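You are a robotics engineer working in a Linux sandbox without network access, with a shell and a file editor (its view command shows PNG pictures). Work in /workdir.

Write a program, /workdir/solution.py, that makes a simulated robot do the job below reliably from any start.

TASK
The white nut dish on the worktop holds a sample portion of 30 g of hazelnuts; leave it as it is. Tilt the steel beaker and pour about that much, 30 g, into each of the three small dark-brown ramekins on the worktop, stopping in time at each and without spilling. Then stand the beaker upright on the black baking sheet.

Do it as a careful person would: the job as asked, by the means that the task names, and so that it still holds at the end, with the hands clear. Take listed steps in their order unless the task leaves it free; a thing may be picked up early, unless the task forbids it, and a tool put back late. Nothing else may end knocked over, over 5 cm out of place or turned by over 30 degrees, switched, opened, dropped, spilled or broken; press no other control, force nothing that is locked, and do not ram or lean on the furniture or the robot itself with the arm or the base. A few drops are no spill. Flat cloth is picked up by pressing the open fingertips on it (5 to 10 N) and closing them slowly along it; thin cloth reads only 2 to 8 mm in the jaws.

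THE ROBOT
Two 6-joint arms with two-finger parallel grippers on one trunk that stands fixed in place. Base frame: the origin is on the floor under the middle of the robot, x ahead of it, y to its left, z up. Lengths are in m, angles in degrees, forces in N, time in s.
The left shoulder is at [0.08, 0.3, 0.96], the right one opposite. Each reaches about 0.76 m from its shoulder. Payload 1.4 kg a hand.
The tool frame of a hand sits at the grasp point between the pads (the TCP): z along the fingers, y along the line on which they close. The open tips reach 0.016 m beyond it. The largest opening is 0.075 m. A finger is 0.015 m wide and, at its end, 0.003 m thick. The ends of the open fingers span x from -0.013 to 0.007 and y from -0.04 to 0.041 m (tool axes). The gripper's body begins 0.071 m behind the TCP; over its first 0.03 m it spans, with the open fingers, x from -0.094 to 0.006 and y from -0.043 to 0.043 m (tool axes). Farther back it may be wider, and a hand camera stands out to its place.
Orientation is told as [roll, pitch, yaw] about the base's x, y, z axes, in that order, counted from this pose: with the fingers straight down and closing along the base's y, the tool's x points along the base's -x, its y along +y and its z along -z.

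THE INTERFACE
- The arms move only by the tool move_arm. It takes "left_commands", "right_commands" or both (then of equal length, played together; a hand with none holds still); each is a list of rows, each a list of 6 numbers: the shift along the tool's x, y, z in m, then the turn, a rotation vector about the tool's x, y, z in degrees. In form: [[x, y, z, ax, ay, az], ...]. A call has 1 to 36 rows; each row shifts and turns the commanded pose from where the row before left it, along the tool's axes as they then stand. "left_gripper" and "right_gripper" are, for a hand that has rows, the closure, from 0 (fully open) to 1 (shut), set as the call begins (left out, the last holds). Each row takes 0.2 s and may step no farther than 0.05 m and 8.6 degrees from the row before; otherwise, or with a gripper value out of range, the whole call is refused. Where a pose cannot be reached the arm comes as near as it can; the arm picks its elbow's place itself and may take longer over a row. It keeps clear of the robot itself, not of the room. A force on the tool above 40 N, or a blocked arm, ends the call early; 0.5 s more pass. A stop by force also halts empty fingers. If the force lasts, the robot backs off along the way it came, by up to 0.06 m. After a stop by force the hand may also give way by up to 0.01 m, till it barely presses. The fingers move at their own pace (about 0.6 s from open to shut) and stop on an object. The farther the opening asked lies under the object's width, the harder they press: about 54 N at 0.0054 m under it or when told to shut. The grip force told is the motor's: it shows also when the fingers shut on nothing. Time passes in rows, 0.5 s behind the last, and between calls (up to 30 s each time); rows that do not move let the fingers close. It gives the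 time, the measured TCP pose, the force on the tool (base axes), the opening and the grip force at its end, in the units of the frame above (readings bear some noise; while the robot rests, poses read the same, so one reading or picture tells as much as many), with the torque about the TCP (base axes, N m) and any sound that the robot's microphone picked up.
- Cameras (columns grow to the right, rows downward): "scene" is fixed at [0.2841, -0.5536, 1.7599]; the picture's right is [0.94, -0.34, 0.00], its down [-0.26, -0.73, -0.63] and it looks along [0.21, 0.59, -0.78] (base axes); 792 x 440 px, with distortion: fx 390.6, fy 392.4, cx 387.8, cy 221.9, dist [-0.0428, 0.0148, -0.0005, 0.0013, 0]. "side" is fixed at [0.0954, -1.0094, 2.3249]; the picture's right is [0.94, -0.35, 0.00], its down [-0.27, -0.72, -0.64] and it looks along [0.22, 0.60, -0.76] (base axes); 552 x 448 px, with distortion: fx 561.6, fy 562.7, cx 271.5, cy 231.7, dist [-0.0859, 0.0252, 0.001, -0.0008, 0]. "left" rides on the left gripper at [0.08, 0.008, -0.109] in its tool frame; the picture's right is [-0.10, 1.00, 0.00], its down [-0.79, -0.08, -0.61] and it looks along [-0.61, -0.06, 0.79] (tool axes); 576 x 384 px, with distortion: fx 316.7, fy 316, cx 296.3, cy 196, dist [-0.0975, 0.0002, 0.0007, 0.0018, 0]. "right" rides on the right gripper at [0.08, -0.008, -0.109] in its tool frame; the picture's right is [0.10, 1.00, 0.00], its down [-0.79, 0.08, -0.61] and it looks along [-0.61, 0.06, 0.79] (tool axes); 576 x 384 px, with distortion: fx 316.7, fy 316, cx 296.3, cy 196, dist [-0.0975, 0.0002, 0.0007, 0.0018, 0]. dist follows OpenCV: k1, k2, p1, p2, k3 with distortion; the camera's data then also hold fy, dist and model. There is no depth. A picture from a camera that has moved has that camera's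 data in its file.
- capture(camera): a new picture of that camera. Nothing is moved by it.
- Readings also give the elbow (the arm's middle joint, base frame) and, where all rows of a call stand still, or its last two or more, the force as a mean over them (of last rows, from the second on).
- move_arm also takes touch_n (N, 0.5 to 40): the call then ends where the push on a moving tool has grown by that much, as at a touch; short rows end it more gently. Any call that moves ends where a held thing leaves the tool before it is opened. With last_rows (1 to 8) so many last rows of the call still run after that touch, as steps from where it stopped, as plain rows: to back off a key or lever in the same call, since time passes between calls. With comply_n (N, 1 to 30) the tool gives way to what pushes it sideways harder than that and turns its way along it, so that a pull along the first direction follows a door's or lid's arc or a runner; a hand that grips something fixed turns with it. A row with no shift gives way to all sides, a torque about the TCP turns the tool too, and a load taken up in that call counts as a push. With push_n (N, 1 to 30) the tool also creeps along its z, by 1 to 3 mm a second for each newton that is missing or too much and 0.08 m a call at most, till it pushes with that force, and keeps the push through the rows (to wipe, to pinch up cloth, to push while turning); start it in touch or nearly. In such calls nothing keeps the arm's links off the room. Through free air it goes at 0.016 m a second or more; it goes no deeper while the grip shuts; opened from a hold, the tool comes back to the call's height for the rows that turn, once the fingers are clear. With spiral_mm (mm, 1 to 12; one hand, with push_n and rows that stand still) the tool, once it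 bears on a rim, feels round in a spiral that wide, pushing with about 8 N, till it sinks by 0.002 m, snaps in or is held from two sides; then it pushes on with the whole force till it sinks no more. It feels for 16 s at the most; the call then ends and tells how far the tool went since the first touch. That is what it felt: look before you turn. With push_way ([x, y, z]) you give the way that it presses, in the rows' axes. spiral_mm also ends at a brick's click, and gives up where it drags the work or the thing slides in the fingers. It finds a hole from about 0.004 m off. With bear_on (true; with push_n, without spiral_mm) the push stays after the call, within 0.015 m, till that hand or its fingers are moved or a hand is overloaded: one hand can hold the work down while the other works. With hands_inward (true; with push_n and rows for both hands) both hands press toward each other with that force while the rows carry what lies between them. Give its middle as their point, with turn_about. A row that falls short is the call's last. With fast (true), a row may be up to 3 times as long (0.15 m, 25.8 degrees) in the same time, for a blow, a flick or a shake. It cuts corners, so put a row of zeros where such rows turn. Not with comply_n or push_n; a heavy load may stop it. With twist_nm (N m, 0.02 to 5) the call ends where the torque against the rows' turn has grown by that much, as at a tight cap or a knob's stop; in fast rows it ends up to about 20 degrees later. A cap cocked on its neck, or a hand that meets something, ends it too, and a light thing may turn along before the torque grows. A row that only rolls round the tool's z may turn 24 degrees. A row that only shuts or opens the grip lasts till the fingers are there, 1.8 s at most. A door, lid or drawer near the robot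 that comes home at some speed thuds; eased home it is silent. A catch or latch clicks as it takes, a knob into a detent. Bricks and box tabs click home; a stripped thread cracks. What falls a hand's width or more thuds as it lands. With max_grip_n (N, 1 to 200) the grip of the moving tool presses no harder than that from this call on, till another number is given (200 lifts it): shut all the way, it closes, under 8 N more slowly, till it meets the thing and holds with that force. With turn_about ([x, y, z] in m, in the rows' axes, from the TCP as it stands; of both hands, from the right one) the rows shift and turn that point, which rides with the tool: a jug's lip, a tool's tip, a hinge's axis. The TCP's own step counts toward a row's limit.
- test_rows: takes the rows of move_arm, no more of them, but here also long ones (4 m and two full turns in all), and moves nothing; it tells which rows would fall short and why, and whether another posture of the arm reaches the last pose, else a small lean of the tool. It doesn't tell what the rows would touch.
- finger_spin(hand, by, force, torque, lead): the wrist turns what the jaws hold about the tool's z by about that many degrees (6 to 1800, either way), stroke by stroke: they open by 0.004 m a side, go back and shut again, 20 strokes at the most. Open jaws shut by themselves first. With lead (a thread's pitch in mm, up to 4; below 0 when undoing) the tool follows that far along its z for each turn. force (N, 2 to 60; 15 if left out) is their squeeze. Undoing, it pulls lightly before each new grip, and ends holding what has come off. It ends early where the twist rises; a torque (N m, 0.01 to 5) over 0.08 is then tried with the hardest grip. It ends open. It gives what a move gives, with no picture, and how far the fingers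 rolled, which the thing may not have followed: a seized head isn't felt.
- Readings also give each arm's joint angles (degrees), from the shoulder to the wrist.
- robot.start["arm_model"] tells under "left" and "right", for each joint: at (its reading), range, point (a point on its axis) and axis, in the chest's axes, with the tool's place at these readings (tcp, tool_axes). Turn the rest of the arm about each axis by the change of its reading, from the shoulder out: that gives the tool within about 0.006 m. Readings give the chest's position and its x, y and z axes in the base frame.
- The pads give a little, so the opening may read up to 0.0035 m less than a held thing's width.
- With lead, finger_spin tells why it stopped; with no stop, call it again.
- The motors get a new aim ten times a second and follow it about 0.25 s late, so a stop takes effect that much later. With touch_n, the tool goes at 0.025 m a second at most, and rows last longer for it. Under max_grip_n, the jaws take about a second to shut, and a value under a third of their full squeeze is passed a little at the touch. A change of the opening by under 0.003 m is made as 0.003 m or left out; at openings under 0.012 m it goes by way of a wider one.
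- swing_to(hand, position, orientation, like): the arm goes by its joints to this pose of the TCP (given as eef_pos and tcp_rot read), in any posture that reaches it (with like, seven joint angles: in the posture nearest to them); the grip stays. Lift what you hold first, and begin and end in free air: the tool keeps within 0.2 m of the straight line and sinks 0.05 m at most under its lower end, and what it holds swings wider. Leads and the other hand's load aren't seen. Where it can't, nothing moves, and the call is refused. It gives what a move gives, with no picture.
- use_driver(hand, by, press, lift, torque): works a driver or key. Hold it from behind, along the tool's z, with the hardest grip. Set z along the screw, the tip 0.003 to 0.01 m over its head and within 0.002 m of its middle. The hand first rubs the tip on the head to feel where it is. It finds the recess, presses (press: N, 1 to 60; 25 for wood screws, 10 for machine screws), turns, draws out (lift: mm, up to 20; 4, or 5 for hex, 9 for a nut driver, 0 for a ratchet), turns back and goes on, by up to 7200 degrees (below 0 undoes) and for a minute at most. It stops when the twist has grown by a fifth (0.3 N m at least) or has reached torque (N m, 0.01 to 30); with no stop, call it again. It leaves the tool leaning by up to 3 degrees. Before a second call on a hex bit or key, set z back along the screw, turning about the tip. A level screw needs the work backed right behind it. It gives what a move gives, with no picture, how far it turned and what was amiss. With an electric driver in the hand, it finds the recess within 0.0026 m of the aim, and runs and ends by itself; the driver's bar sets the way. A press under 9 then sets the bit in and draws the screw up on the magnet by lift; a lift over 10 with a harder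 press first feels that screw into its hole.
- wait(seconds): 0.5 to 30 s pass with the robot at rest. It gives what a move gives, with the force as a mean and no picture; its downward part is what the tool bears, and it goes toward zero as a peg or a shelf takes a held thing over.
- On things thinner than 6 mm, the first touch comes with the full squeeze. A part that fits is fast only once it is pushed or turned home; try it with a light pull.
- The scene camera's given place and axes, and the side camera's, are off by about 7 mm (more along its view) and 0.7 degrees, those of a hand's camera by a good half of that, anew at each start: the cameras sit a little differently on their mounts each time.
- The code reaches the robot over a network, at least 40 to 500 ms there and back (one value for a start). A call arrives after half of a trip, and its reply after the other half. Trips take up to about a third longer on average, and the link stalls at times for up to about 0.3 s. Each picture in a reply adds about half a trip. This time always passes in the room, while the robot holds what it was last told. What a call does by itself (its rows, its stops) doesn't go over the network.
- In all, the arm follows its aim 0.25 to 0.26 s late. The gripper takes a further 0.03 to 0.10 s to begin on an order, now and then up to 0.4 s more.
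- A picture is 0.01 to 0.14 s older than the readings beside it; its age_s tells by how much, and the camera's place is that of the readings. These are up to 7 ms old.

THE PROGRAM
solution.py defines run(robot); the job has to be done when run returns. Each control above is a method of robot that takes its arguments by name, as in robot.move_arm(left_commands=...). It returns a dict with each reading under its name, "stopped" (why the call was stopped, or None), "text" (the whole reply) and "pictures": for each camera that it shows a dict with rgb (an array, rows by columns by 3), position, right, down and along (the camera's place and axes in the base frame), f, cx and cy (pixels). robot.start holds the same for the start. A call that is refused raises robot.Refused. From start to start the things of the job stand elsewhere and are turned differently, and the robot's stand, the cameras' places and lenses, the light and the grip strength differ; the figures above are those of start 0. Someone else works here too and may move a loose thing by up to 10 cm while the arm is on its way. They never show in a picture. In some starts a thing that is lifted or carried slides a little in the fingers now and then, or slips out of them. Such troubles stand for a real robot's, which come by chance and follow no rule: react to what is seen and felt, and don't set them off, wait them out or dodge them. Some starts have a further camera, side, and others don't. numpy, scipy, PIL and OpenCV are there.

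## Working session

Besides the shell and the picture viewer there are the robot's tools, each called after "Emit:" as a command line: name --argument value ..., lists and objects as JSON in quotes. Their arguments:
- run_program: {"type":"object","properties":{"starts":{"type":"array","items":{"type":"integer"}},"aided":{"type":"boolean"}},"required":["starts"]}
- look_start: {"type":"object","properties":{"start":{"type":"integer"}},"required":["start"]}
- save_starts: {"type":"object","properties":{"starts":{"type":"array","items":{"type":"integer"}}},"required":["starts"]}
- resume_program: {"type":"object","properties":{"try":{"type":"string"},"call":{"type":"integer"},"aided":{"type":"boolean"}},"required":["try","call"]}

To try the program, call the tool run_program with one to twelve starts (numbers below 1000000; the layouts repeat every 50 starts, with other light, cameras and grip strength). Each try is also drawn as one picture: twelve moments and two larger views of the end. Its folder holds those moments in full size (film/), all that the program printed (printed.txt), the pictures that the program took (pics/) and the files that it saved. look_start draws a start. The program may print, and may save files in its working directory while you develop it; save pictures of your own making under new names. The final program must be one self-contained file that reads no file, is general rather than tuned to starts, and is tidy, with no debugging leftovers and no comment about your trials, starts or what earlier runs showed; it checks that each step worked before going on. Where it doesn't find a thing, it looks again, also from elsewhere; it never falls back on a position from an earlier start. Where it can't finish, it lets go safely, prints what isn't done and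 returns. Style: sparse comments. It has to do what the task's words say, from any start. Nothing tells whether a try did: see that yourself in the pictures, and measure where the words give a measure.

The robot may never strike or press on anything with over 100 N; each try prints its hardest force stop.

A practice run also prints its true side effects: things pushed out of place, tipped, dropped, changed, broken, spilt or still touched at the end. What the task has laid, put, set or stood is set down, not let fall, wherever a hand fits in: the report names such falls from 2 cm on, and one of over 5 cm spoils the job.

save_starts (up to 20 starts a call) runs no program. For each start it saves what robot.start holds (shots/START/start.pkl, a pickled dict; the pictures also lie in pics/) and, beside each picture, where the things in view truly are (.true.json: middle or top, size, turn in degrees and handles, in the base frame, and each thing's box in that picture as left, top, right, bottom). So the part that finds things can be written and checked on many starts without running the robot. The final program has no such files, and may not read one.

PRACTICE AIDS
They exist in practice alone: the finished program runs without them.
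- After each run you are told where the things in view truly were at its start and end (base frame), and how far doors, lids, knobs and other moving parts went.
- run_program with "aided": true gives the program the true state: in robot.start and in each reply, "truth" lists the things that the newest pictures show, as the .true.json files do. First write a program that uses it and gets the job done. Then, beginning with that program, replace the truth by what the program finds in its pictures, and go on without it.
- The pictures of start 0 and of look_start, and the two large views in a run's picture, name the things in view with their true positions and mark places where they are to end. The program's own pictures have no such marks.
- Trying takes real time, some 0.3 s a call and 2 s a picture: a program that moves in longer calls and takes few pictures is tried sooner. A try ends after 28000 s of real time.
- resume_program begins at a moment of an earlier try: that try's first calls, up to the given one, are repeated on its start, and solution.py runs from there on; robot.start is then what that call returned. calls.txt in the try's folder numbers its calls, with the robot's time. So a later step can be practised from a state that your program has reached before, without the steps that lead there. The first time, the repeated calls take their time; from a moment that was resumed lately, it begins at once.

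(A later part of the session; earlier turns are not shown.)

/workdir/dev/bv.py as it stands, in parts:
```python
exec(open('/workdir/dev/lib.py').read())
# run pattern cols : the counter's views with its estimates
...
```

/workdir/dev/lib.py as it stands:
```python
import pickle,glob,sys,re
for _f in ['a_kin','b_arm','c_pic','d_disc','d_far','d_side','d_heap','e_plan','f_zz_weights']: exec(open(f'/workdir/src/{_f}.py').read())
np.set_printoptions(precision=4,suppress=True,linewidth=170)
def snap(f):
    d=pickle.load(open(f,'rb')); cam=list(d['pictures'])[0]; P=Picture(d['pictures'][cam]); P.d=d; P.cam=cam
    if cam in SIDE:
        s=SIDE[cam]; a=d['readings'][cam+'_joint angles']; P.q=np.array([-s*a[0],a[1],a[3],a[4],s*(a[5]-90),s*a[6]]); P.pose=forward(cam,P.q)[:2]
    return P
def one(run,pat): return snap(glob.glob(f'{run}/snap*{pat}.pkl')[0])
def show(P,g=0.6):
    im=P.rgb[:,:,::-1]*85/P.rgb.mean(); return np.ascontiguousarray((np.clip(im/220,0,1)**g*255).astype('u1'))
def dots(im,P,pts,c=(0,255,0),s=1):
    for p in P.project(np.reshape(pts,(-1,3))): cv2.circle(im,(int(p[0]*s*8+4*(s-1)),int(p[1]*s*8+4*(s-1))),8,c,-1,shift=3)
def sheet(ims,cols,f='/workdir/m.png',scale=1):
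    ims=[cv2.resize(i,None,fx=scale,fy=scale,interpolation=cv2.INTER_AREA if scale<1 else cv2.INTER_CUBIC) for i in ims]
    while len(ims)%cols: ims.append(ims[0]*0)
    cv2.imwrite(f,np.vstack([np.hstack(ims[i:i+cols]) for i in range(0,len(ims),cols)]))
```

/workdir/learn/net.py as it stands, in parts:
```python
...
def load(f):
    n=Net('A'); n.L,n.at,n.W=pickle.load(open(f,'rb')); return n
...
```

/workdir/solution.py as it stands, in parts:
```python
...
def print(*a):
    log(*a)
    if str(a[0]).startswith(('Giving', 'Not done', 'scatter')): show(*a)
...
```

View /workdir/m.png

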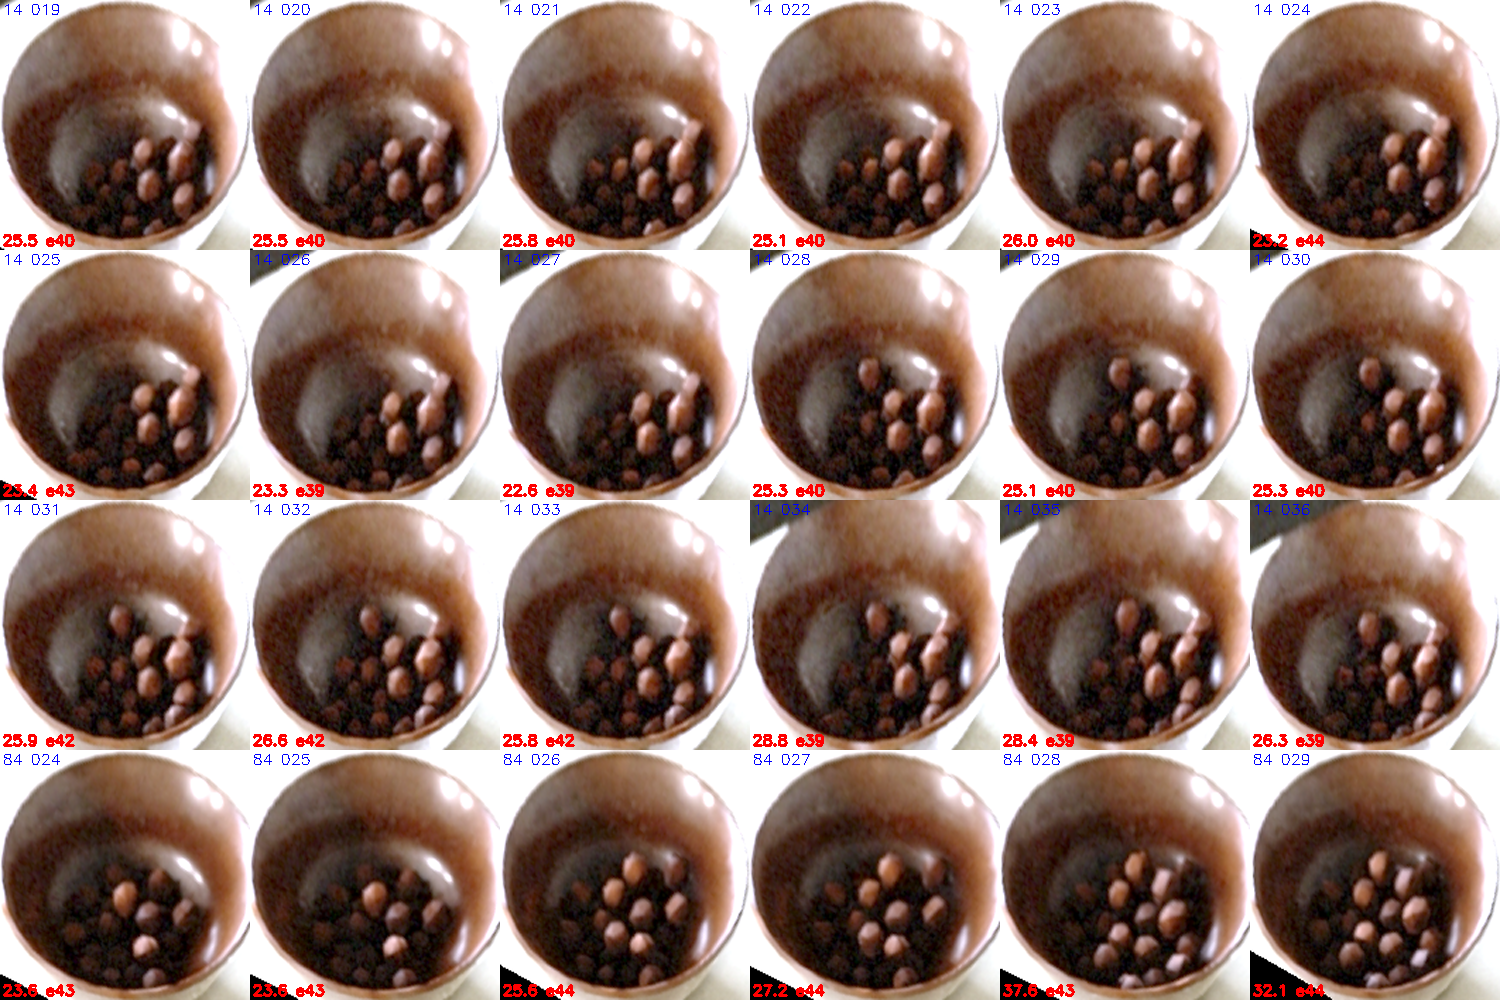

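```bash
cd /workdir && cat dev/labels.py; cat learn/synth.py | head -140; cat learn/net.py | head -50; ls runs/016_start*/ | grep -c count; ls -d runs/*/ | wc -l
```

```text
LABELS={'014_start0':65,'014_start3':39,'014_start4':56,'014_start7':7,
'015_start3':35,'015_start6':27,'015_start7':38,'015_start10':40,'015_start14':31,'015_start16':40,'015_start20':48,'015_start23':31,'015_start25':28,'015_start27':36,'015_start28':34}
import os; os.environ['OPENBLAS_NUM_THREADS']='1'
import numpy as np, cv2
cv2.setNumThreads(1)
f4=np.float32
import json
P=dict(el=24.,win=2.,alb=.3,green=.29,spec=.08,sheen=.03,deep=.04,limb=.4,halo=.35,reach=13.,rad=5.05,fat=1.15,ao2=.3,blur=.55,amb=.04,shine=12.,noise=.005,vary=.15,tall=1.3)
if os.path.exists('/workdir/learn/P.json'): P.update(json.load(open('/workdir/learn/P.json')))
def unit(v): return v/np.linalg.norm(v,axis=-1,keepdims=True)
class Bowl:   # mm, origin at the middle of the rim
    def __init__(s,g):
        s.R=41.3+g.normal()*.3; s.D=36+g.normal()*.4; s.r0=16+g.normal()*1.0; s.p=2.75+g.normal()*.1
    def z(s,r): return -s.D+s.D*(np.maximum(r-s.r0,0)/(s.R-s.r0))**s.p
    def dz(s,r): return s.D*s.p/(s.R-s.r0)*(np.maximum(r-s.r0,0)/(s.R-s.r0))**(s.p-1)
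    def hit(s,o,d,t0=.5,t1=95):
        lo=np.full(len(o),t0,f4); hi=np.full(len(o),t1,f4)
        for _ in range(10):
            t=(lo+hi)/2; p=o+d*t[:,None]; m=p[:,2]>s.z(np.hypot(p[:,0],p[:,1])); lo=np.where(m,t,lo); hi=np.where(m,hi,t)
        return lo
    def normal(s,p):
        r=np.hypot(p[:,0],p[:,1])+1e-6; k=s.dz(r)/r; return unit(np.stack([-k*p[:,0],-k*p[:,1],np.ones_like(r)],1)).astype(f4)
T=np.arange(-38,38.01,.8); GX,GY=np.meshgrid(T,T,indexing='ij'); GR=np.hypot(GX,GY)
def heap(g,B,n,d=12.):
    r=np.linspace(0,B.R+6,80); k=B.dz(r); c=1/np.hypot(1,k); H=np.interp(GR,r-d/2*k*c,B.z(r)+d/2*c,right=60); H[GR>36.5]=80
    aim=g.normal(size=2)*6; spread=g.uniform(7,15); stick=g.uniform(.1,.5); out=[]
    for _ in range(n):
        if g.random()<.25: aim=aim*.6+g.normal(size=2)*4.5
        p=aim+g.normal(size=2)*spread; p*=min(1,33/np.hypot(*p)); i,j=np.rint((p+38)/.8).astype(int)
        jump=int(g.choice([2,5,8,12,16]))
        W=H[max(i-jump,0):i+jump+1,max(j-jump,0):j+jump+1]; a,b=np.unravel_index((W+g.random(W.shape)*.6).argmin(),W.shape); i,j=max(i-jump,0)+a,max(j-jump,0)+b
        mu=stick*g.uniform(.5,1.5)
        for _ in range(60):
            W=H[max(i-2,0):i+3,max(j-2,0):j+3]; a,b=np.unravel_index(W.argmin(),W.shape); a,b=max(i-2,0)+a,max(j-2,0)+b
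            if H[i,j]-H[a,b]<=mu*.8*np.hypot(a-i,b-j): break
            i,j=a,b
        c=np.array([T[i],T[j],H[i,j]]); out.append(c); q=(d*g.uniform(.96,1.03))**2-(GX-c[0])**2-(GY-c[1])**2
        H=np.maximum(H,np.where(q>0,c[2]+np.sqrt(np.maximum(q,0)),-99))
    return np.array(out,f4).reshape(-1,3)
def dirs(az,el): az,el=np.radians(az),np.radians(el); return np.stack([np.cos(el)*np.cos(az),np.cos(el)*np.sin(az),np.sin(el)],-1)
def lights(g,k):
    """directions, irradiance colours, lobe widths; k scales the randomness"""
    L=[];C=[];W=[]
    def add(d,power,tint,w): L.extend(d); C.extend([power/len(d)*tint]*len(d)); W.extend([w]*len(d))
    az=g.uniform(0,360) if k>.9 else g.choice([175,175,175,175,5,270,220])+g.normal()*22; el=P['el']+g.normal()*6*k
    cool=np.exp(np.array([-1,0,1])*(.18+g.normal()*.12*k))
    add(dirs(az+np.array([-14,0,14,-14,0,14])*g.uniform(.7,1.4),el+np.array([-6,-6,-6,6,6,6])*P['tall']*g.uniform(.7,1.3)+g.normal(size=6)*2),P['win']*np.exp(g.normal(0,.6*k)),cool,g.uniform(.12,.2))
    if g.random()<.75:
        n=g.integers(1,4); a=g.uniform(0,360); add(dirs(a+g.normal(size=n)*25,g.uniform(25,65)+g.normal(size=n)*6),np.exp(g.normal(-3.2+1.2*k,k)),np.exp(np.array([1,0,-1])*g.uniform(-.05,.25)),g.uniform(.05,.12))
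    if g.random()<.12: add(dirs(np.array([az+g.normal()*25]),np.array([g.uniform(15,50)])),np.exp(g.normal(0,.7)),np.exp(np.array([1,0,-1])*.1),.06)
    d=dirs(g.uniform(0,360)+np.arange(13)*137.5,np.degrees(np.arcsin(.3+.68*(np.arange(13)+.5)/13))); b=dirs(g.uniform(0,360),g.uniform(25,80)); p=np.exp(g.normal(-1.0,.5*k))/13
    for v in d: add([v],p*np.exp(g.normal()*.5*k)*(1-.8*np.clip((v@b-.6)/.25,0,1)),np.exp(np.array([.3,.5,-1])*g.uniform(0,.2)*k),g.uniform(.25,.4))
    L,C,W=np.array(L,f4),np.array(C,f4),np.array(W,f4); L[:,2]=np.maximum(L[:,2],.05); return L,C/(C*L[:,2:]).sum(0),W
def spheres(o,d,c,r):
    if not len(c): return np.full(len(o),1e9,f4),np.zeros(len(o),int)
    b=d@c.T-(o*d).sum(1)[:,None]; q=b*b-((o*o).sum(1)[:,None]-2*o@c.T+(c*c).sum(1)-r*r)
    t=np.where((q>0)&(b>0),b-np.sqrt(np.maximum(q,0)),f4(1e9)); k=t.argmin(1); return t[np.arange(len(o)),k],k
def rimfree(B,p,L):
    t=np.maximum(-p[:,2:],0)/L[:,2]; r=np.hypot(p[:,:1]+t*L[:,0],p[:,1:2]+t*L[:,1]); return np.clip((B.R-r)/(1+.22*t)+.5,0,1)
def light(B,p,n,L,C,c,r,soft,d=None,shine=10,own=None):
    v=rimfree(B,p,L)*np.maximum(n@L.T,0)
    if len(c):
        o=p+n*.3; D2=(o*o).sum(1)[:,None]-2*o@c.T+(c*c).sum(1)-r*r; cl=c@L.T; ol=o@L.T
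        if own is not None: D2[own]=1e4
        for k in range(len(L)):
            m=np.flatnonzero(v[:,k]>.02); b=np.maximum(cl[:,k]-ol[m,k,None],0); v[m,k]*=np.clip((D2[m]-b*b).min(1)/soft+.3,0,1)
    if d is None: return v@C
    h=(n@L.T-(n*d).sum(1)[:,None])/np.sqrt(np.maximum(2-2*d@L.T,1e-3))
    return v@C,(v*np.exp((np.minimum(h,1)-1)*shine))@C
M=88
def render(g,B,c,rad,alb,Ls,look,elev,dist,back=None):
    L,C,W=Ls; eye=(dirs(-90.,elev)*dist).astype(f4); t=((np.arange(M)+.5)/M*2-1)*44*(1+g.normal()*.006); u,v=np.meshgrid(t+g.normal()*.3,-t+g.normal()*.4)
    rr=np.hypot(u,v); m=rr<B.R; o=np.stack([u[m],v[m],0*u[m]],1).astype(f4); d=unit(o-eye); tb=B.hit(o,d,0); tn,k=spheres(o-40*d,d,c,rad); tn-=40; nut=tn<tb
    p=o+d*np.minimum(tn,tb)[:,None]; n=B.normal(p)
    if nut.any(): n[nut]=unit(p[nut]-c[k[nut]])
    E,SP=light(B,p,n,L,C,c,rad*look['fat'],look['soft'],d,look['shine'],(np.flatnonzero(nut),k[nut]))
    ao=1
    if len(c):
        w=c[None]-p[:,None]; D=np.linalg.norm(w,axis=-1); ao=np.exp(-look['ao']*(np.maximum((w*n[:,None]).sum(-1)/D,0)*(rad/D)**2).sum(1))[:,None]
    amb=look['amb']*np.array([1,.6,.45],f4)*np.exp(p[:,2:]/30)*ao
    a=np.tile(look['bowl'],(len(p),1)); a[nut]=alb[k[nut]]
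    deep=np.where(nut[:,None],np.exp(np.minimum(p[:,2:]+8,0)*look['deep']),1)
    col=a*(E+amb)*deep*ao**look['ao2']+np.where(nut[:,None],(look['sheen']*E*.5+look['spec']*SP)*deep,0)
    col=col*np.where(nut[:,None],np.clip(-(n*d).sum(1,keepdims=True),0,1)**look['limb'],1)
    if back is not None:
        b=~nut; pb,nb,db=p[b],n[b],d[b]; rf=db-2*(db*nb).sum(1)[:,None]*nb; ratio=np.ones((b.sum(),1),f4)
        if len(c):
            bb=np.maximum(rf@c.T-(pb*rf).sum(1)[:,None],0); q=np.sqrt(np.maximum((pb*pb).sum(1)[:,None]-2*pb@c.T+(c*c).sum(1)-bb*bb,0)); free=np.clip((q-rad)/(.6+bb*look['rough'])+.5,0,1).prod(1)[:,None]
            E0=light(B,pb,nb,L,C,c[:0],rad,1); halo=np.exp(-look['halo']*np.exp(-(D[b]/look['reach'])**2).sum(1))[:,None]
            ratio=(look['mix']*free+(1-look['mix'])*(E[b].sum(1,keepdims=True)+.05)/(E0.sum(1,keepdims=True)+.05))*ao[b]**look['ao3']*halo
        im=back.copy(); x=im[m]; x[b]*=ratio; x[nut]=col[nut]/.6; im[m]=x; return im
    b=~nut; pb,nb,db=p[b],n[b],d[b]; cos=-(db*nb).sum(1); rf=db+2*cos[:,None]*nb; F=(.04+.96*(1-np.clip(cos,0,1))**5)[:,None]*look['gloss']
    t2=B.hit(pb+nb*.3,rf); p2=pb+rf*t2[:,None]; out=np.clip(p2[:,2:]/look['blur']+.5,0,1)
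    env=(np.exp((rf@L.T-1)/W**2*2)/(W*W))@C+look['dome']
    n2=B.normal(p2); r2=rf-2*(rf*n2).sum(1,keepdims=True)*n2
    wall=look['bowl']*((rimfree(B,p2,L)*np.maximum(n2@L.T,0))@C)+.05*rimfree2(B,p2,r2)*((np.exp((r2@L.T-1)/(W*1.3)**2*2)/(W*1.3)**2)@C)
    S=out*env+(1-out)*wall
    if len(c):
        bb=np.maximum(rf@c.T-(pb*rf).sum(1)[:,None],0); q=np.sqrt(np.maximum((pb*pb).sum(1)[:,None]-2*pb@c.T+(c*c).sum(1)-bb*bb,0)); S=S*np.clip((q-rad)/(.6+bb*look['rough'])+.5,0,1).prod(1)[:,None]*ao[b]**look['ao3']
    col[b]+=F*S
    im=np.zeros((M,M,3),f4); im[:]=look['bowl']*g.uniform(.8,2.5)+g.uniform(0,.1); im[rr>44]=.6; im[m]=col
    return im/.6
def rimfree2(B,p,r):
    t=np.maximum(-p[:,2],0)/np.maximum(r[:,2],1e-3); return (np.clip((B.R-np.hypot(p[:,0]+t*r[:,0],p[:,1]+t*r[:,1]))/6+.5,0,1)*(r[:,2]>0))[:,None]
def looks(g,k):
    e=lambda s:np.exp(g.normal()*s*k)
    return dict(bowl=(np.array([.085,.024*e(.12),.011*e(.2)])*e(.25)).astype(f4),nut=P['alb']*np.array([1,P['green']*e(.12),P['green']*.41*e(.2)])*e(.35),halo=P['halo']*e(.6),reach=P['reach']*e(.2),shine=P['shine']*e(.5),spec=P['spec']*e(.7),limb=P['limb']*e(.7),mix=g.uniform(.3,.8),fat=P['fat']*e(.06),soft=g.uniform(10,24),ao=2*e(.3),ao2=P['ao2']*e(.5),ao3=.5*e(.6),amb=P['amb']*e(.6),
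                deep=P['deep']*e(.5),sheen=P['sheen']*e(.6),gloss=e(.35),blur=g.uniform(3,10),dome=.08*e(.6),rough=g.uniform(.1,.35))
def decode(x,k=.006,ga=.5): return ((np.maximum(x,0)*((1+k)**ga-k**ga)+k**ga)**(1/ga)-k).astype(f4)
import pickle
EMPTY=[(decode(cv2.GaussianBlur(e[0],(0,0),.6)),e[1]) for e in pickle.load(open('/workdir/learn/empties.pkl','rb'))]
def camera(g,im,elev,K):
    """linear light -> picture values over the worktop's value, 64 x 64"""
    s=P['blur']*g.uniform(.55,1.5); im=cv2.GaussianBlur(im,(0,0),s,sigmaY=s/np.sin(np.radians(elev)))
    x=im*np.exp(.1+g.normal()*.25*K-(g.uniform(0,1.6) if g.random()<.1 else 0)+g.normal(size=3)*.05*K).astype(f4); toe=g.uniform(.0,.004)*K; x=np.maximum(x,0); x=x*x/(x+toe+1e-9); k=.005*np.exp(g.normal()*.5*K); ga=.5+g.normal()*.035*K
    x=((x+k)**ga-k**ga)/((1+k)**ga-k**ga); x=np.minimum(x,g.uniform(1.3,2.6)); gr=x.mean(-1,keepdims=True); x=gr+(x-gr)*(1+g.normal()*.12*K)
    return cv2.resize(x.astype(f4),(64,64),interpolation=cv2.INTER_AREA)
def sample(g,views=1,n=None,K=None,c=None):
    K0=K
    B=Bowl(g)
    if n is None: n=int(g.choice([g.integers(0,8),g.integers(5,22),g.integers(18,38),g.integers(18,38),g.integers(30,60),g.integers(0,85)],p=[.12,.22,.26,.25,.11,.04]))
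    if c is None: c=heap(g,B,n,12*(1+g.normal()*.008))
    out=[]
    for _ in range(views):
        K=K0 or g.choice([.4,.7,1.1],p=[.55,.3,.15]); look=looks(g,K); Ls=lights(g,K); a=g.uniform(0,7); cc=(c@np.array([[np.cos(a),np.sin(a),0],[-np.sin(a),np.cos(a),0],[0,0,1]])).astype(f4)
        rad=(P['rad']*np.exp(g.normal()*.035+g.normal(size=n)*.075)).astype(f4); alb=(look['nut']*np.exp(g.normal(size=(n,1))*P['vary']+g.normal(size=(n,3))*.04)).astype(f4)
        elev=g.uniform(38,70); dist=g.uniform(195,250); back=None
        if K<1 or g.random()<.6:
            back,e0=EMPTY[g.integers(len(EMPTY))]; elev=np.clip(e0+g.normal()*4+(g.uniform(0,12) if g.random()<.3 else 0),38,72)
            back=cv2.warpAffine(back[:,::g.choice([1,-1],p=[.7,.3])],cv2.getRotationMatrix2D((43.5,43.5),g.normal()*14,1),(M,M),borderMode=cv2.BORDER_REFLECT)
            back=back*np.exp(cv2.resize(g.normal(size=(3,3)).astype(f4),(M,M),interpolation=cv2.INTER_CUBIC)*.25*K+g.normal()*.15*K)[...,None].astype(f4)
        im=camera(g,render(g,B,cc,rad,alb,Ls,look,elev,dist,back),elev,K)
        eye=dirs(-90.,elev)*dist; r=cc-eye; uv=(eye+r*(-eye[2]/r[:,2:]))[:,:2]/44*[1,-1]
        out.append((im,elev,uv,cc))
    return n,out
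def noisy(g,x):
    s=np.exp(g.normal(np.log(P['noise']),.45)); z=g.normal(size=x.shape).astype(f4)*.6+g.normal(size=x.shape[:2]+(1,)).astype(f4)*.8
    return np.maximum(x+cv2.GaussianBlur(z,(0,0),.55)*1.7*s+g.normal()*.003+.002,0)
import os; os.environ.setdefault('OPENBLAS_NUM_THREADS','1')
import numpy as np, cv2, pickle
from numpy.lib.stride_tricks import as_strided
cv2.setNumThreads(1); f4=np.float32
U,V=np.meshgrid(*[(np.arange(64)+.5)/32-1]*2); MASK=(np.hypot(U,V)<.94)[...,None].astype(f4)
MIX=np.array([[.4,1.,0.],[.4,-1.,.7],[.2,0.,-.7]],f4)
def prep(x): return (np.log((np.maximum(x,0)+.03)/.15).astype(f4)@MIX)*MASK
def cols(x,k,s,d):
    p=(d*(k-1)+1-s)//2; x=np.pad(x,((0,0),(p,p),(p,p),(0,0))); b,h,w,c=x.shape; o=(h-d*(k-1)-1)//s+1; t=x.strides
    return as_strided(x,(b,o,o,k,k,c),(t[0],t[1]*s,t[2]*s,t[1]*d,t[2]*d,t[3])).reshape(b*o*o,k*k*c),o
def uncols(gy,W,shape,k,s,d):
    b,h,w,c=shape; p=(d*(k-1)+1-s)//2; o=gy.shape[1]
    if s==1: 
        C,_=cols(gy,k,1,d); return (C@W.reshape(k,k,c,-1)[::-1,::-1].transpose(0,1,3,2).reshape(-1,c)).reshape(shape)
    G=np.zeros((b,h+2*p,w+2*p,c),f4); g2=gy.reshape(-1,gy.shape[-1]); W=W.reshape(k,k,c,-1)
    for i in range(k):
        for j in range(k): G[:,i*d:i*d+o*s:s,j*d:j*d+o*s:s]+=(g2@W[i,j].T).reshape(b,o,o,c)
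    return G[:,p:p+h,p:p+w]
u16,v16=np.meshgrid(*[(np.arange(16)+.5)/8-1]*2)
ARCH={'A':[(4,2,1,12),(4,2,1,20),(3,1,1,20),(3,1,2,16),(3,1,3,12)],'B':[(4,2,1,16),(3,1,1,16),(4,2,1,24),(3,1,1,24),(3,1,2,24),(3,1,3,16)]}
class Net:
    def __init__(s,arch,seed=0):
        g=np.random.default_rng(seed); s.L=ARCH[arch]; s.at=[i for i,l in enumerate(s.L) if l[1]==2][-1]+1; s.W=[]; c=3
        for i,(k,_,_,o) in enumerate(s.L):
            c+=3*(i==s.at); s.W+=[(g.normal(size=(k*k*c,o))*np.sqrt(1.8/(k*k*c))).astype(f4),np.zeros(o,f4)]; c=o
        s.W+=[(g.normal(size=(c,1))*.05).astype(f4),np.zeros(1,f4)]
    def fwd(s,x,elev):
        s.keep=[]; b=len(x)
        for i,(k,st,d,o) in enumerate(s.L):
            if i==s.at: x=np.concatenate([x,np.stack(np.broadcast_arrays(u16,v16,((elev-50)/10)[:,None,None]),-1).astype(f4)],-1)
            C,n=cols(x,k,st,d); y=C@s.W[2*i]; y+=s.W[2*i+1]; m=np.where(y>0,f4(1),f4(.1)); y*=m; s.keep.append((C,x.shape,m)); x=y.reshape(b,n,n,o)
        s.top=x; return ((x@s.W[-2])[...,0]+s.W[-1])*f4(.25)
    def back(s,gd):
        gd=gd*f4(.25); G=[None]*len(s.W); G[-2]=s.top.reshape(-1,s.top.shape[-1]).T@gd.reshape(-1,1); G[-1]=gd.sum()[None]; gy=gd[...,None]*s.W[-2][:,0]
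        for i in range(len(s.L))[::-1]:
            C,shape,m=s.keep[i]; k,st,d,o=s.L[i]; g=gy.reshape(-1,o)*m; G[2*i]=C.T@g; G[2*i+1]=g.sum(0)
            if i:
                gy=uncols(g.reshape(gy.shape),s.W[2*i],shape,k,st,d)
                if i==s.at: gy=gy[...,:-3]
        return G
    def count(s,x,elev): return np.concatenate([s.fwd(prep(x[i:i+32]),elev[i:i+32]).sum((1,2)) for i in range(0,len(x),32)])
    def save(s,f): pickle.dump((s.L,s.at,s.W),open(f,'wb'))
def load(f):
    n=Net('A'); n.L,n.at,n.W=pickle.load(open(f,'rb')); return n
class Adam:
    def __init__(s,W): s.m=[0*w for w in W]; s.v=[0*w for w in W]; s.t=0; s.norm=None
    def step(s,W,G,lr,wd=.02):
        s.t+=1; n=np.sqrt(sum((g*g).sum() for g in G)); s.norm=n if s.norm is None else .98*s.norm+.02*min(n,2*s.norm); k=min(1,2*s.norm/n)
        for w,g,m,v in zip(W,G,s.m,s.v):
            g=g*k; m+=.1*(g-m); v+=.005*(g*g-v); w-=(lr*(m/(1-.9**s.t)/(np.sqrt(v/(1-.995**s.t))+1e-8)+wd*w)).astype(f4)
0
160
```

```bash
cd /workdir && python - <<'E'
exec(open('/workdir/dev/lib.py').read())
ims=[]
for run in ('034_start14','034_start84','017_start14','017_start10'):
    for f in sorted(glob.glob(f'/workdir/runs/{run}/snap*count*')):
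        P=snap(f); i=show(P,.7)[:220,150:490]; i=np.ascontiguousarray(i); cv2.putText(i,run+f[-11:-4],(3,215),0,.4,(0,0,255),1); ims.append(i)
sheet(ims,3,scale=1.5)
E
```

```text
(no output)
```

View /workdir/m.png

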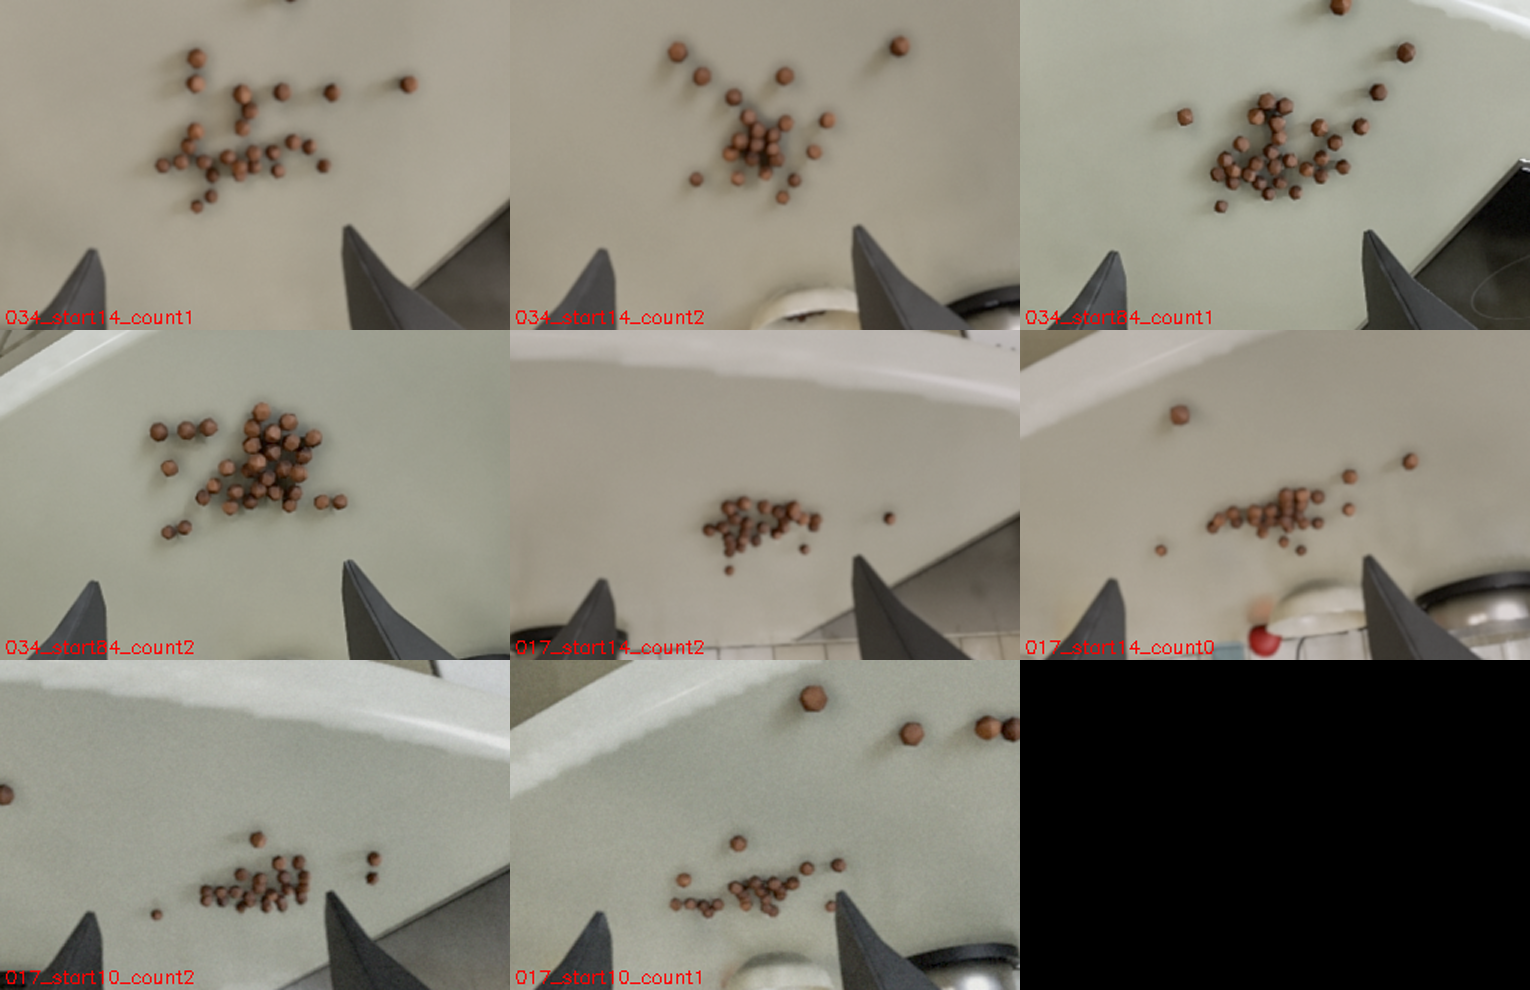

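```bash
cd /workdir/learn && ls -la *.pkl && python ev.py b.pkl | cut -c1-200; cd ..; ls runs/*/ | grep -i -E "dish|sample" | sort | uniq -c | head; grep -l -i "dish" runs/0*/solution.py | head -20; tail -c 600 src/f_zz_weights.py | head -3; head -14 src/f_zz_weights.py | cut -c1-150
```

```text
-rw-r--r-- 1 agent agent    53600 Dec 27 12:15 a.pkl
-rw-r--r-- 1 agent agent    53600 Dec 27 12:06 a0.pkl
-rw-r--r-- 1 agent agent    95958 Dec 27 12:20 b.pkl
-rw-r--r-- 1 agent agent 10324460 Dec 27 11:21 empties.pkl
014_start0 65 [50.4] | [50.4]
014_start3 39 [28.1] | [28.1]
014_start4 56 [42.1] | [42.1]
014_start7 7 [7.1] | [7.1]
015_start3 35 [30.] | [27.2 28.  31.4 31.9 29.6 29.  31.4 31.6]
015_start6 27 [27.2] | [26.9 27.4 30.1 28.9 25.6 25.8 26.1 26.8]
015_start7 38 [34.5] | [33.7 35.7 36.  34.5 34.  34.4 34.3 33.3]
015_start10 40 [31.7] | [30.1 31.9 32.5 32.  30.3 32.1 31.3 33.6]
015_start14 31 [29.9] | [29.1 28.8 28.6 28.2 30.5 30.9 31.3 32.2]
015_start16 40 [35.3] | [35.8 34.7 35.4 35.  33.6 33.7 36.6 37.5]
015_start20 48 [39.6] | [38.7 41.2 38.1 39.1 39.3 39.6 40.1 41. ]
015_start23 31 [24.4] | [23.7 24.1 24.2 23.3 25.9 26.  24.3 23.6]
015_start25 28 [23.1] | [22.6 23.5 21.3 22.2 22.6 24.4 23.8 24.2]
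015_start27 36 [29.7] | [29.  31.8 30.9 32.4 31.4 29.3 26.2 26.3]
015_start28 34 [31.7] | [29.3 30.3 33.6 29.4 32.4 33.1 32.2 33.2]
016_6 27 [24.5] | [24.3 24.7]
016_10 32 [26.3] | [26.5 26.1]
016_14 24 [22.] | [21.8 22.3]
016_16 34 [30.5] | [30.1 30.8]
016_20 34 [26.2] | [25.9 26.5]
016_25 36 [30.] | [30.3 29.8]
016_28 33 [24.] | [23.7 24.2]
017_4 189 [152.4] | [86.3] [42.5 43.3] [22.9 23.4]
017_20 102 [86.2] | [29.9 30.6] [32.5 33.8] [23.  22.7]
017_6 86 [80.6] | [31.  29.7] [25.4 26.6] [23.8 24.8]
017_10 92 [77.3] | [36.5 35.9] [17.9 18.1] [23.  23.2]
017_14 74 [67.1] | [21.8 21.9] [23. 23.] [22.7 21.7]
017_16 105 [97.1] | [34.1 34.1] [28.1 28.1] [34.8 34.9]
017_25 73 [62.4] | [22.8 22.7] [14.5 14.1] [25.  25.9]
017_28 86 [74.4] | [21.1 21.4] [27.4 27. ] [25.9 26. ]
017_38 106 [95.5] | [33.1 32.7] [25.5 22.4] [38.5 39. ]
017_32 73 [65.3] | [18.3 18.4] [28.2 28.4] [18.6 18.6]
[0.8619999885559082] [0.0729999989271164]
empty [-0.1 -0.   0.1  0.8  2.4]
runs/013_start3/solution.py
runs/013_start4/solution.py
runs/013_start6/solution.py
runs/013_start7/solution.py
pZ{`q&Eb@A~`eCKDC`3;qoJ`1JY-?DP`)9QWn~{s0OFA?pe5`2qg!0Qvm$`xNu`9R&9F^9=AC_y-aJ_x|<#`|SMt
_5Rcu*9QYO>Kq**-2N!{1^@v2!UFK~4EO}~4EXy6%?3yn1rPTO1_<)>{|EC1=jsI%8SeTA5C!}A4;B0f^6VA|8T<$E5%C8E`Vj;369D1b-QfES0R9C7;|K%j
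4iEM12mJE*`~&~}0Rsf<5C9V865;6&?+FS6925)n_yO=0{22EI00aL1?*Re_2nX~8)*bT`=nei6`1=v^8SnQ3?)Ux-2om%NCJ7hu4F&WW8UF<F_y+v``vL(B


# The nut counter: kernel size, stride, dilation, outputs and weight scale of each layer, then the weights as bytes.

NET_LAYERS = (
    (4, 2, 1, 16, 0.6386),
    (3, 1, 1, 16, 0.3767),
    (4, 2, 1, 24, 0.6457),
    (3, 1, 1, 24, 0.5075),
    (3, 1, 2, 24, 1.012),
    (3, 1, 3, 16, 0.3813),
    (1, 1, 1, 1, 0.03121),
)
NET_WEIGHTS = """
```

```bash
cd /workdir && for r in $(ls -d runs/00* runs/01[0-3]* | awk -F_ '!s[$1]++'); do echo "== $r $(wc -l < $r/printed.txt)"; head -c 420 $r/printed.txt; echo; done; grep -n -i -E "weigh|repeat" dev/e*.py | head -20; sed -n 20,24p runs/034_start14/calls.txt | cut -c1-400
```

```text
== runs/003_start0 46
[{'name': 'steel beaker', 'centre': [0.697, -0.036, 0.983], 'size': [0.072, 0.072, 0.125], 'yaw': 83.0, 'tilt': 0, 'foot_top_z': [0.92, 1.045]}, {'name': 'ramekin', 'centre': [0.523, 0.042, 0.941], 'size': [0.09, 0.086, 0.041], 'yaw': 62.0, 'tilt': 0, 'foot_top_z': [0.92, 0.961]}, {'name': 'ramekin', 'centre': [0.478, 0.288, 0.941], 'size': [0.09, 0.086, 0.041], 'yaw': -143.0, 'tilt': 0, 'foot_top_z': [0.92, 0.961]},
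== runs/004_start0 140
move left 5 real 4.4 clock 1.8 stop None err mm [-1.1  0.1 -3.5] deg [ 0.0024  0.3    -0.1   ] F [1.4, -0.1, 0.1] open 0.0749 []
move left 4 real 3.8 clock 3.7 stop None err mm [-0.416   0.1    -5.1439] deg [ 0.0938  1.4998 -0.1589] F [2.4, -0.1, -0.6] open 0.0749 []
move right 5 real 4.0 clock 5.6 stop None err mm [-0.3  0.1 -3.9] deg [-0.   0.6  0. ] F [-1.9, -0.4, -3.2] open 0.0749 []
move right 4 real 4.8 clock 7
== runs/005_start0 113
[13.0939 17.7096 83.9297  2.3608 -0.0912 -0.0227]
clock: 33.1
left_eef_pos: [0.4635, 0.1429, 1.1677]
left_tcp_rot: [-67.1, 32.2, 48.4]
left_contact_force: [1.4, -1.5, -1.1]
left_moment: [0.06, -0.04, -0.01]
left_opening: 0.0749
left_grip_force: 0.0
left_joint angles: [0.3, 0.2, 0.0, 100.5, 20.0, 40.2, 99.9]
left_elbow: [0.081, 0.3, 1.224]
right_eef_pos: [0.6167, -0.172, 1.0869]
right_tcp_rot: [-0.2, -70.5, 12.9]
righ
== runs/006_start0 77
move right 6 real 6.3 clock 35.2 stop None err mm [ -2.8624  -3.5905 -37.8564] deg [-2.6212  5.8539 -1.0246] F [2.7, 1.2, -3.0] open 0.0616 []
   dq [ 0.3  -0.1   0.69 -0.16 -0.23 -0.14] dp [-2.6  1.9 -4.3] []
move right 15 real 17.1 clock 39.1 stop None err mm [ -5.1907  -3.0971 -24.7059] deg [-1.7758  4.7673  0.4552] F [0.8, -0.6, -0.4] open 0.0616 []
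   dq [ 0.1   0.01  0.14  0.51  0.14 -0.14] dp [-1.4  0.5 -3. ] 
== runs/007_start0 8
[13. 16. 89. -6. -0. -0.]
W 1 [1] mean 4.033 half 0.57 sd 0.110 0.137 pair sd 0.083 tau 0.416 [4.6 3.4 4.7 3.3 4.4 3.5 4.7 3.4 4.6 3.7 4.6 3.5] 48.5
W 2 [1] mean 3.658 half 0.61 sd 0.197 0.217 pair sd 0.110 tau 0.292 [3.9 3.2 4.5 3.1 4.3 3.1 4.3 2.9 4.3 3.3 4.3 2.7] 65.1
W 4 [1] mean 3.908 half 0.46 sd 0.350 0.315 pair sd 0.262 tau 0.707 [4.5 3.7 4.8 3.7 4.2 3.6 4.6 3.6 3.8 3.  4.3 3.1] 81.3
W 1.5 [0, 1] mean 3.850 h
== runs/008_start0 49
move right 3 real 4.9 clock 34.6 stop None err mm [ -7.0599  -1.9443 -29.0729] deg [-1.1602  5.1545 -0.5266] F [-12.4, -1.5, -7.5] open 0.0616 []
   dq [-0.19  0.11  0.27  0.67  0.2   0.3 ] dp [-0.8 -2.1 -4.9] []
move right 12 real 13.0 clock 37.9 stop None err mm [ -6.9968  -1.7996 -23.3558] deg [-0.4294  5.1708  0.5442] F [2.4, -0.5, 1.5] open 0.0616 []
   dq [ 0.07  0.   -0.27  0.8   0.39 -0.04] dp [-0.7  1.1 -0.5
== runs/009_start0 10
84 64.8 68.8 2877 2870
86 68.1 70.9 2876 2873
88 71.4 72.9 2867 2878
90 74.7 74.6 2871 2870
92 78.0 76.8 2872 2870
94 81.3 79.0 2870 2872
96 84.6 80.9 3021 3011
98 87.9 83.0 4569 4544
100 91.3 84.8 5114 5129
102 94.6 86.8 7074 7054

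== runs/010_start0 31
move left 19 real 11.0 clock 68.5 stop None err mm [ 3.7105 -0.1572 -8.3673] deg [ 0.182   0.6848 -0.1993] F [0.0, -0.4, -2.9] open 0.0749 []
   dq [0.1 0.  0.1 0.1 0.1 0.1] dp [ 0.2  0.7 -1. ] []
move left 21 real 11.6 clock 73.6 stop None err mm [1.9605 0.531  0.958 ] deg [ 0.5302 -0.6617  0.2918] F [0.6, -0.1, -1.1] open 0.0749 []
   dq [-0.  -0.5 -0.1  0.6  0.  -0.2] dp [-2.4  0.   2.2] []
move right 2 real 4.4 c
== runs/011_start0 17
84 64.1 68.7
86 66.1 70.8
88 68.1 72.8
90 70.1 74.8
92 72.0 76.9
94 74.1 78.8
96 76.0 80.9
98 78.0 82.8
100 79.9 84.8
102 81.9 86.9
104 83.9 88.8
106 86.1 91.0
108 88.0 93.1
110 90.0 95.2
112 92.0 97.2
114 93.9 98.9
snap left end real 4.6 ['stopped', 'text', 'taken', 'truth', 'pictures']

== runs/012_start0 4
move right 12 real 16.1 clock 97.4 stop None err mm [ 7.2253 -2.5597 20.2105] deg [ 1.5786 -0.192   1.2915] F [1.3, 0.8, -2.1] open 0.0612 []
   dq [-0.53 -1.46 -4.43  2.69  1.1   1.7 ] dp [ 1.3 -3.2 29.9] []
141.4692191792741
snap left end real 3.8 ['stopped', 'text', 'taken', 'truth', 'pictures']

== runs/013_start3 32
   !! 1 move_arm None ["left hand out of reach, approached as far as the arm can: row 4 (row 4: the arm would meet the robot's body; short by 0.003 m and 1.0 degrees)", "left joints allow a turn about the tool's z of: [110.0, -110.0]"]
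   !! 2 move_arm None ["right hand out of reach, approached as far as the arm can: row 4 (row 4: the arm would meet the robot's body; short by 0.004 m and 1.0 degrees)", "right joints 
20 28.7 s move_arm
21 28.9 s capture
22 32.6 s move_arm
23 32.8 s capture
24 38.1 s move_arm
```

```bash
cd /workdir && cat runs/007_start0/printed.txt; tail -30 runs/007_start0/solution.py; grep -n "W \|weigh" runs/00[68]_start0/printed.txt | head -20; python - <<'E'
import pickle,glob
f=sorted(glob.glob('/workdir/runs/034_start14/snap*2_t*'))
for x in f[::4]:
    r=pickle.load(open(x,'rb'))['readings']; print({k:v for k,v in r.items() if k.startswith('right') and 'elbow' not in k})
E
```

```text
[13. 16. 89. -6. -0. -0.]
W 1 [1] mean 4.033 half 0.57 sd 0.110 0.137 pair sd 0.083 tau 0.416 [4.6 3.4 4.7 3.3 4.4 3.5 4.7 3.4 4.6 3.7 4.6 3.5] 48.5
W 2 [1] mean 3.658 half 0.61 sd 0.197 0.217 pair sd 0.110 tau 0.292 [3.9 3.2 4.5 3.1 4.3 3.1 4.3 2.9 4.3 3.3 4.3 2.7] 65.1
W 4 [1] mean 3.908 half 0.46 sd 0.350 0.315 pair sd 0.262 tau 0.707 [4.5 3.7 4.8 3.7 4.2 3.6 4.6 3.6 3.8 3.  4.3 3.1] 81.3
W 1.5 [0, 1] mean 3.850 half 0.65 sd 0.237 0.228 pair sd 0.178 tau 1.002 [4.6 3.  4.4 3.1 4.8 3.6 4.6 3.  4.1 3.3 4.5 3.2] 100.0
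W 3 [-0.33, 0.33, 1] mean 3.883 half 0.68 sd 0.418 0.126 pair sd 0.202 tau 1.130 [4.6 3.1 4.7 3.1 5.1 3.1 3.9 3.2 4.3 3.4 4.8 3.3] 121.1
W 1.5 [-0.6, -0.2, 0.2, 0.6, 1] mean 3.800 half 0.55 sd 0.207 0.327 pair sd 0.168 tau 0.492 [4.4 3.5 4.1 3.6 4.7 3.  4.4 3.5 4.3 3.1 4.2 2.8] 146.9
W 0.7 [1] mean 3.783 half 0.47 sd 0.259 0.293 pair sd 0.235 tau 0.490 [4.5 3.8 4.6 3.3 4.2 3.3 4.2 3.2 4.1 2.9 3.9 3.4] 163.3
    def to(s, q2, step=0.03, ang=6):
        for n in range(1, 200):
            Q = [s.q + (q2 - s.q) * k / n for k in range(n + 1)]; P = [fk(s.h, q) for q in Q]
            if all(np.linalg.norm(a[0] - b[0]) < step and Rot.from_matrix(a[1].T @ b[1]).magnitude() < np.radians(ang) for a, b in zip(P, P[1:])): break
        s.go(Q[1:])
    def swing(s, q):
        s.q = np.asarray(q, float); p, R = fk(s.h, s.q - sag(s.h, s.q, s.mass))
        s.b.r = s.b.robot.swing_to(hand=s.h, position=list(p), orientation=list(to_rpy(R))); s.b.cmd[s.h] = (p, R)
import io, contextlib
def quiet(f, *a, **k):
    with contextlib.redirect_stdout(io.StringIO()): return f(*a, **k)
def tau4(h, r):
    q = joints(h, r); p, R, links = chain(h, q); ax = rot([0, 0, 1], q[0]) @ [0, 1, 0]
    return ax @ (np.array(r[h + '_moment']) + np.cross(p - links[6], r[h + '_contact_force']))
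def series(b, h, q0, amp, prof, n, tag):
    D = []; T = []
    for i in range(n + 1):
        s = (-1) ** i
        quiet(b.follow, h, [fk(h, q0 + np.array([0, 0, 0, s * amp * k, 0, 0])) for k in (prof if i else [1])])
        D.append(joints(h, b.r)[3] - q0[3] - s * amp); T.append(tau4(h, b.r))
    D = np.array(D[1:]); m = (D[1:] + D[:-1]) / 2
    print(tag, amp, prof, 'mean %.3f' % D.mean(), 'half %.2f' % ((D[::2].mean() - D[1::2].mean()) / 2), 'sd %.3f %.3f pair sd %.3f' % (D[::2].std(ddof=1), D[1::2].std(ddof=1), m.std()), 'tau %.3f' % np.mean(T), D.round(2), b.r['clock'])
    quiet(b.follow, h, [fk(h, q0)])
    return D
def run(robot):
    b = Bot(robot); h = 'right'
    q0 = ik(h, np.array([0.62, -0.17, 1.12]), side_R(13, 10))[0].round(); p, R = fk(h, q0); print(q0)
    b.r = robot.swing_to(hand=h, position=list(p), orientation=list(to_rpy(R))); b.cmd[h] = (p, R)
    for amp, prof in [(1, [1]), (2, [1]), (4, [1]), (1.5, [0, 1]), (3, [-.33, .33, 1]), (1.5, [-.6, -.2, .2, .6, 1]), (0.7, [1])]:
        series(b, h, q0, amp, prof, 12, 'W')
{'right_eef_pos': [0.6843, -0.0445, 1.107], 'right_tcp_rot': [-65.2, -13.9, 111.2], 'right_contact_force': [9.1, 5.4, 0.6], 'right_moment': [0.01, 0.03, -0.04], 'right_opening': 0.0623, 'right_grip_force': 49.7, 'right_joint angles': [25.4, 48.7, 0.0, 36.3, 29.1, 88.0, -75.6], "right joints allow a turn about the tool's z of": [10.0, -40.0]}
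{'right_eef_pos': [0.6858, -0.0471, 1.1028], 'right_tcp_rot': [-65.1, -13.5, 110.7], 'right_contact_force': [-2.7, -1.5, -5.9], 'right_moment': [0.07, -0.06, -0.06], 'right_opening': 0.0623, 'right_grip_force': 49.1, 'right_joint angles': [25.3, 48.5, 0.0, 37.6, 28.0, 88.5, -75.8], "right joints allow a turn about the tool's z of": [20.0, -40.0]}
{'right_eef_pos': [0.6826, -0.0496, 1.0967], 'right_tcp_rot': [-66.2, -14.3, 110.8], 'right_contact_force': [-10.3, -4.6, -10.0], 'right_moment': [0.06, -0.14, -0.02], 'right_opening': 0.0623, 'right_grip_force': 49.8, 'right_joint angles': [25.1, 44.8, 0.0, 46.5, 21.7, 88.2, -75.2], "right joints allow a turn about the tool's z of": [40.0, -40.0]}
{'right_eef_pos': [0.6845, -0.0508, 1.099], 'right_tcp_rot': [-66.7, -14.4, 111.0], 'right_contact_force': [7.6, 3.8, -0.7], 'right_moment': [0.06, 0.02, -0.06], 'right_opening': 0.0623, 'right_grip_force': 49.4, 'right_joint angles': [24.8, 44.9, 0.0, 46.3, 21.3, 87.9, -75.3], "right joints allow a turn about the tool's z of": [40.0, -40.0]}
{'right_eef_pos': [0.6847, -0.0508, 1.0987], 'right_tcp_rot': [-66.2, -14.6, 110.8], 'right_contact_force': [10.5, 4.8, 0.8], 'right_moment': [0.01, 0.09, -0.04], 'right_opening': 0.0623, 'right_grip_force': 49.4, 'right_joint angles': [24.8, 45.5, 0.0, 44.8, 22.7, 87.9, -75.0], "right joints allow a turn about the tool's z of": [30.0, -40.0]}
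{'right_eef_pos': [0.685, -0.0515, 1.0934], 'right_tcp_rot': [-65.9, -14.4, 110.5], 'right_contact_force': [-1.9, -1.0, -6.3], 'right_moment': [0.09, -0.08, -0.03], 'right_opening': 0.0624, 'right_grip_force': 49.9, 'right_joint angles': [24.8, 45.4, 0.0, 46.0, 22.0, 88.1, -75.1], "right joints allow a turn about the tool's z of": [40.0, -40.0]}
{'right_eef_pos': [0.6855, -0.0491, 1.1018], 'right_tcp_rot': [-64.7, -13.7, 111.0], 'right_contact_force': [11.5, 5.3, 1.9], 'right_moment': [0.02, 0.09, -0.08], 'right_opening': 0.0621, 'right_grip_force': 49.3, 'right_joint angles': [24.9, 48.3, 0.0, 37.9, 28.3, 87.8, -75.9], "right joints allow a turn about the tool's z of": [20.0, -40.0]}
{'right_eef_pos': [0.683, -0.051, 1.0885], 'right_tcp_rot': [-64.9, -14.4, 110.9], 'right_contact_force': [-0.8, 0.2, -5.3], 'right_moment': [0.04, -0.04, -0.04], 'right_opening': 0.0621, 'right_grip_force': 49.6, 'right_joint angles': [24.8, 45.1, 0.0, 46.8, 22.4, 87.6, -75.3], "right joints allow a turn about the tool's z of": [40.0, -40.0]}
```

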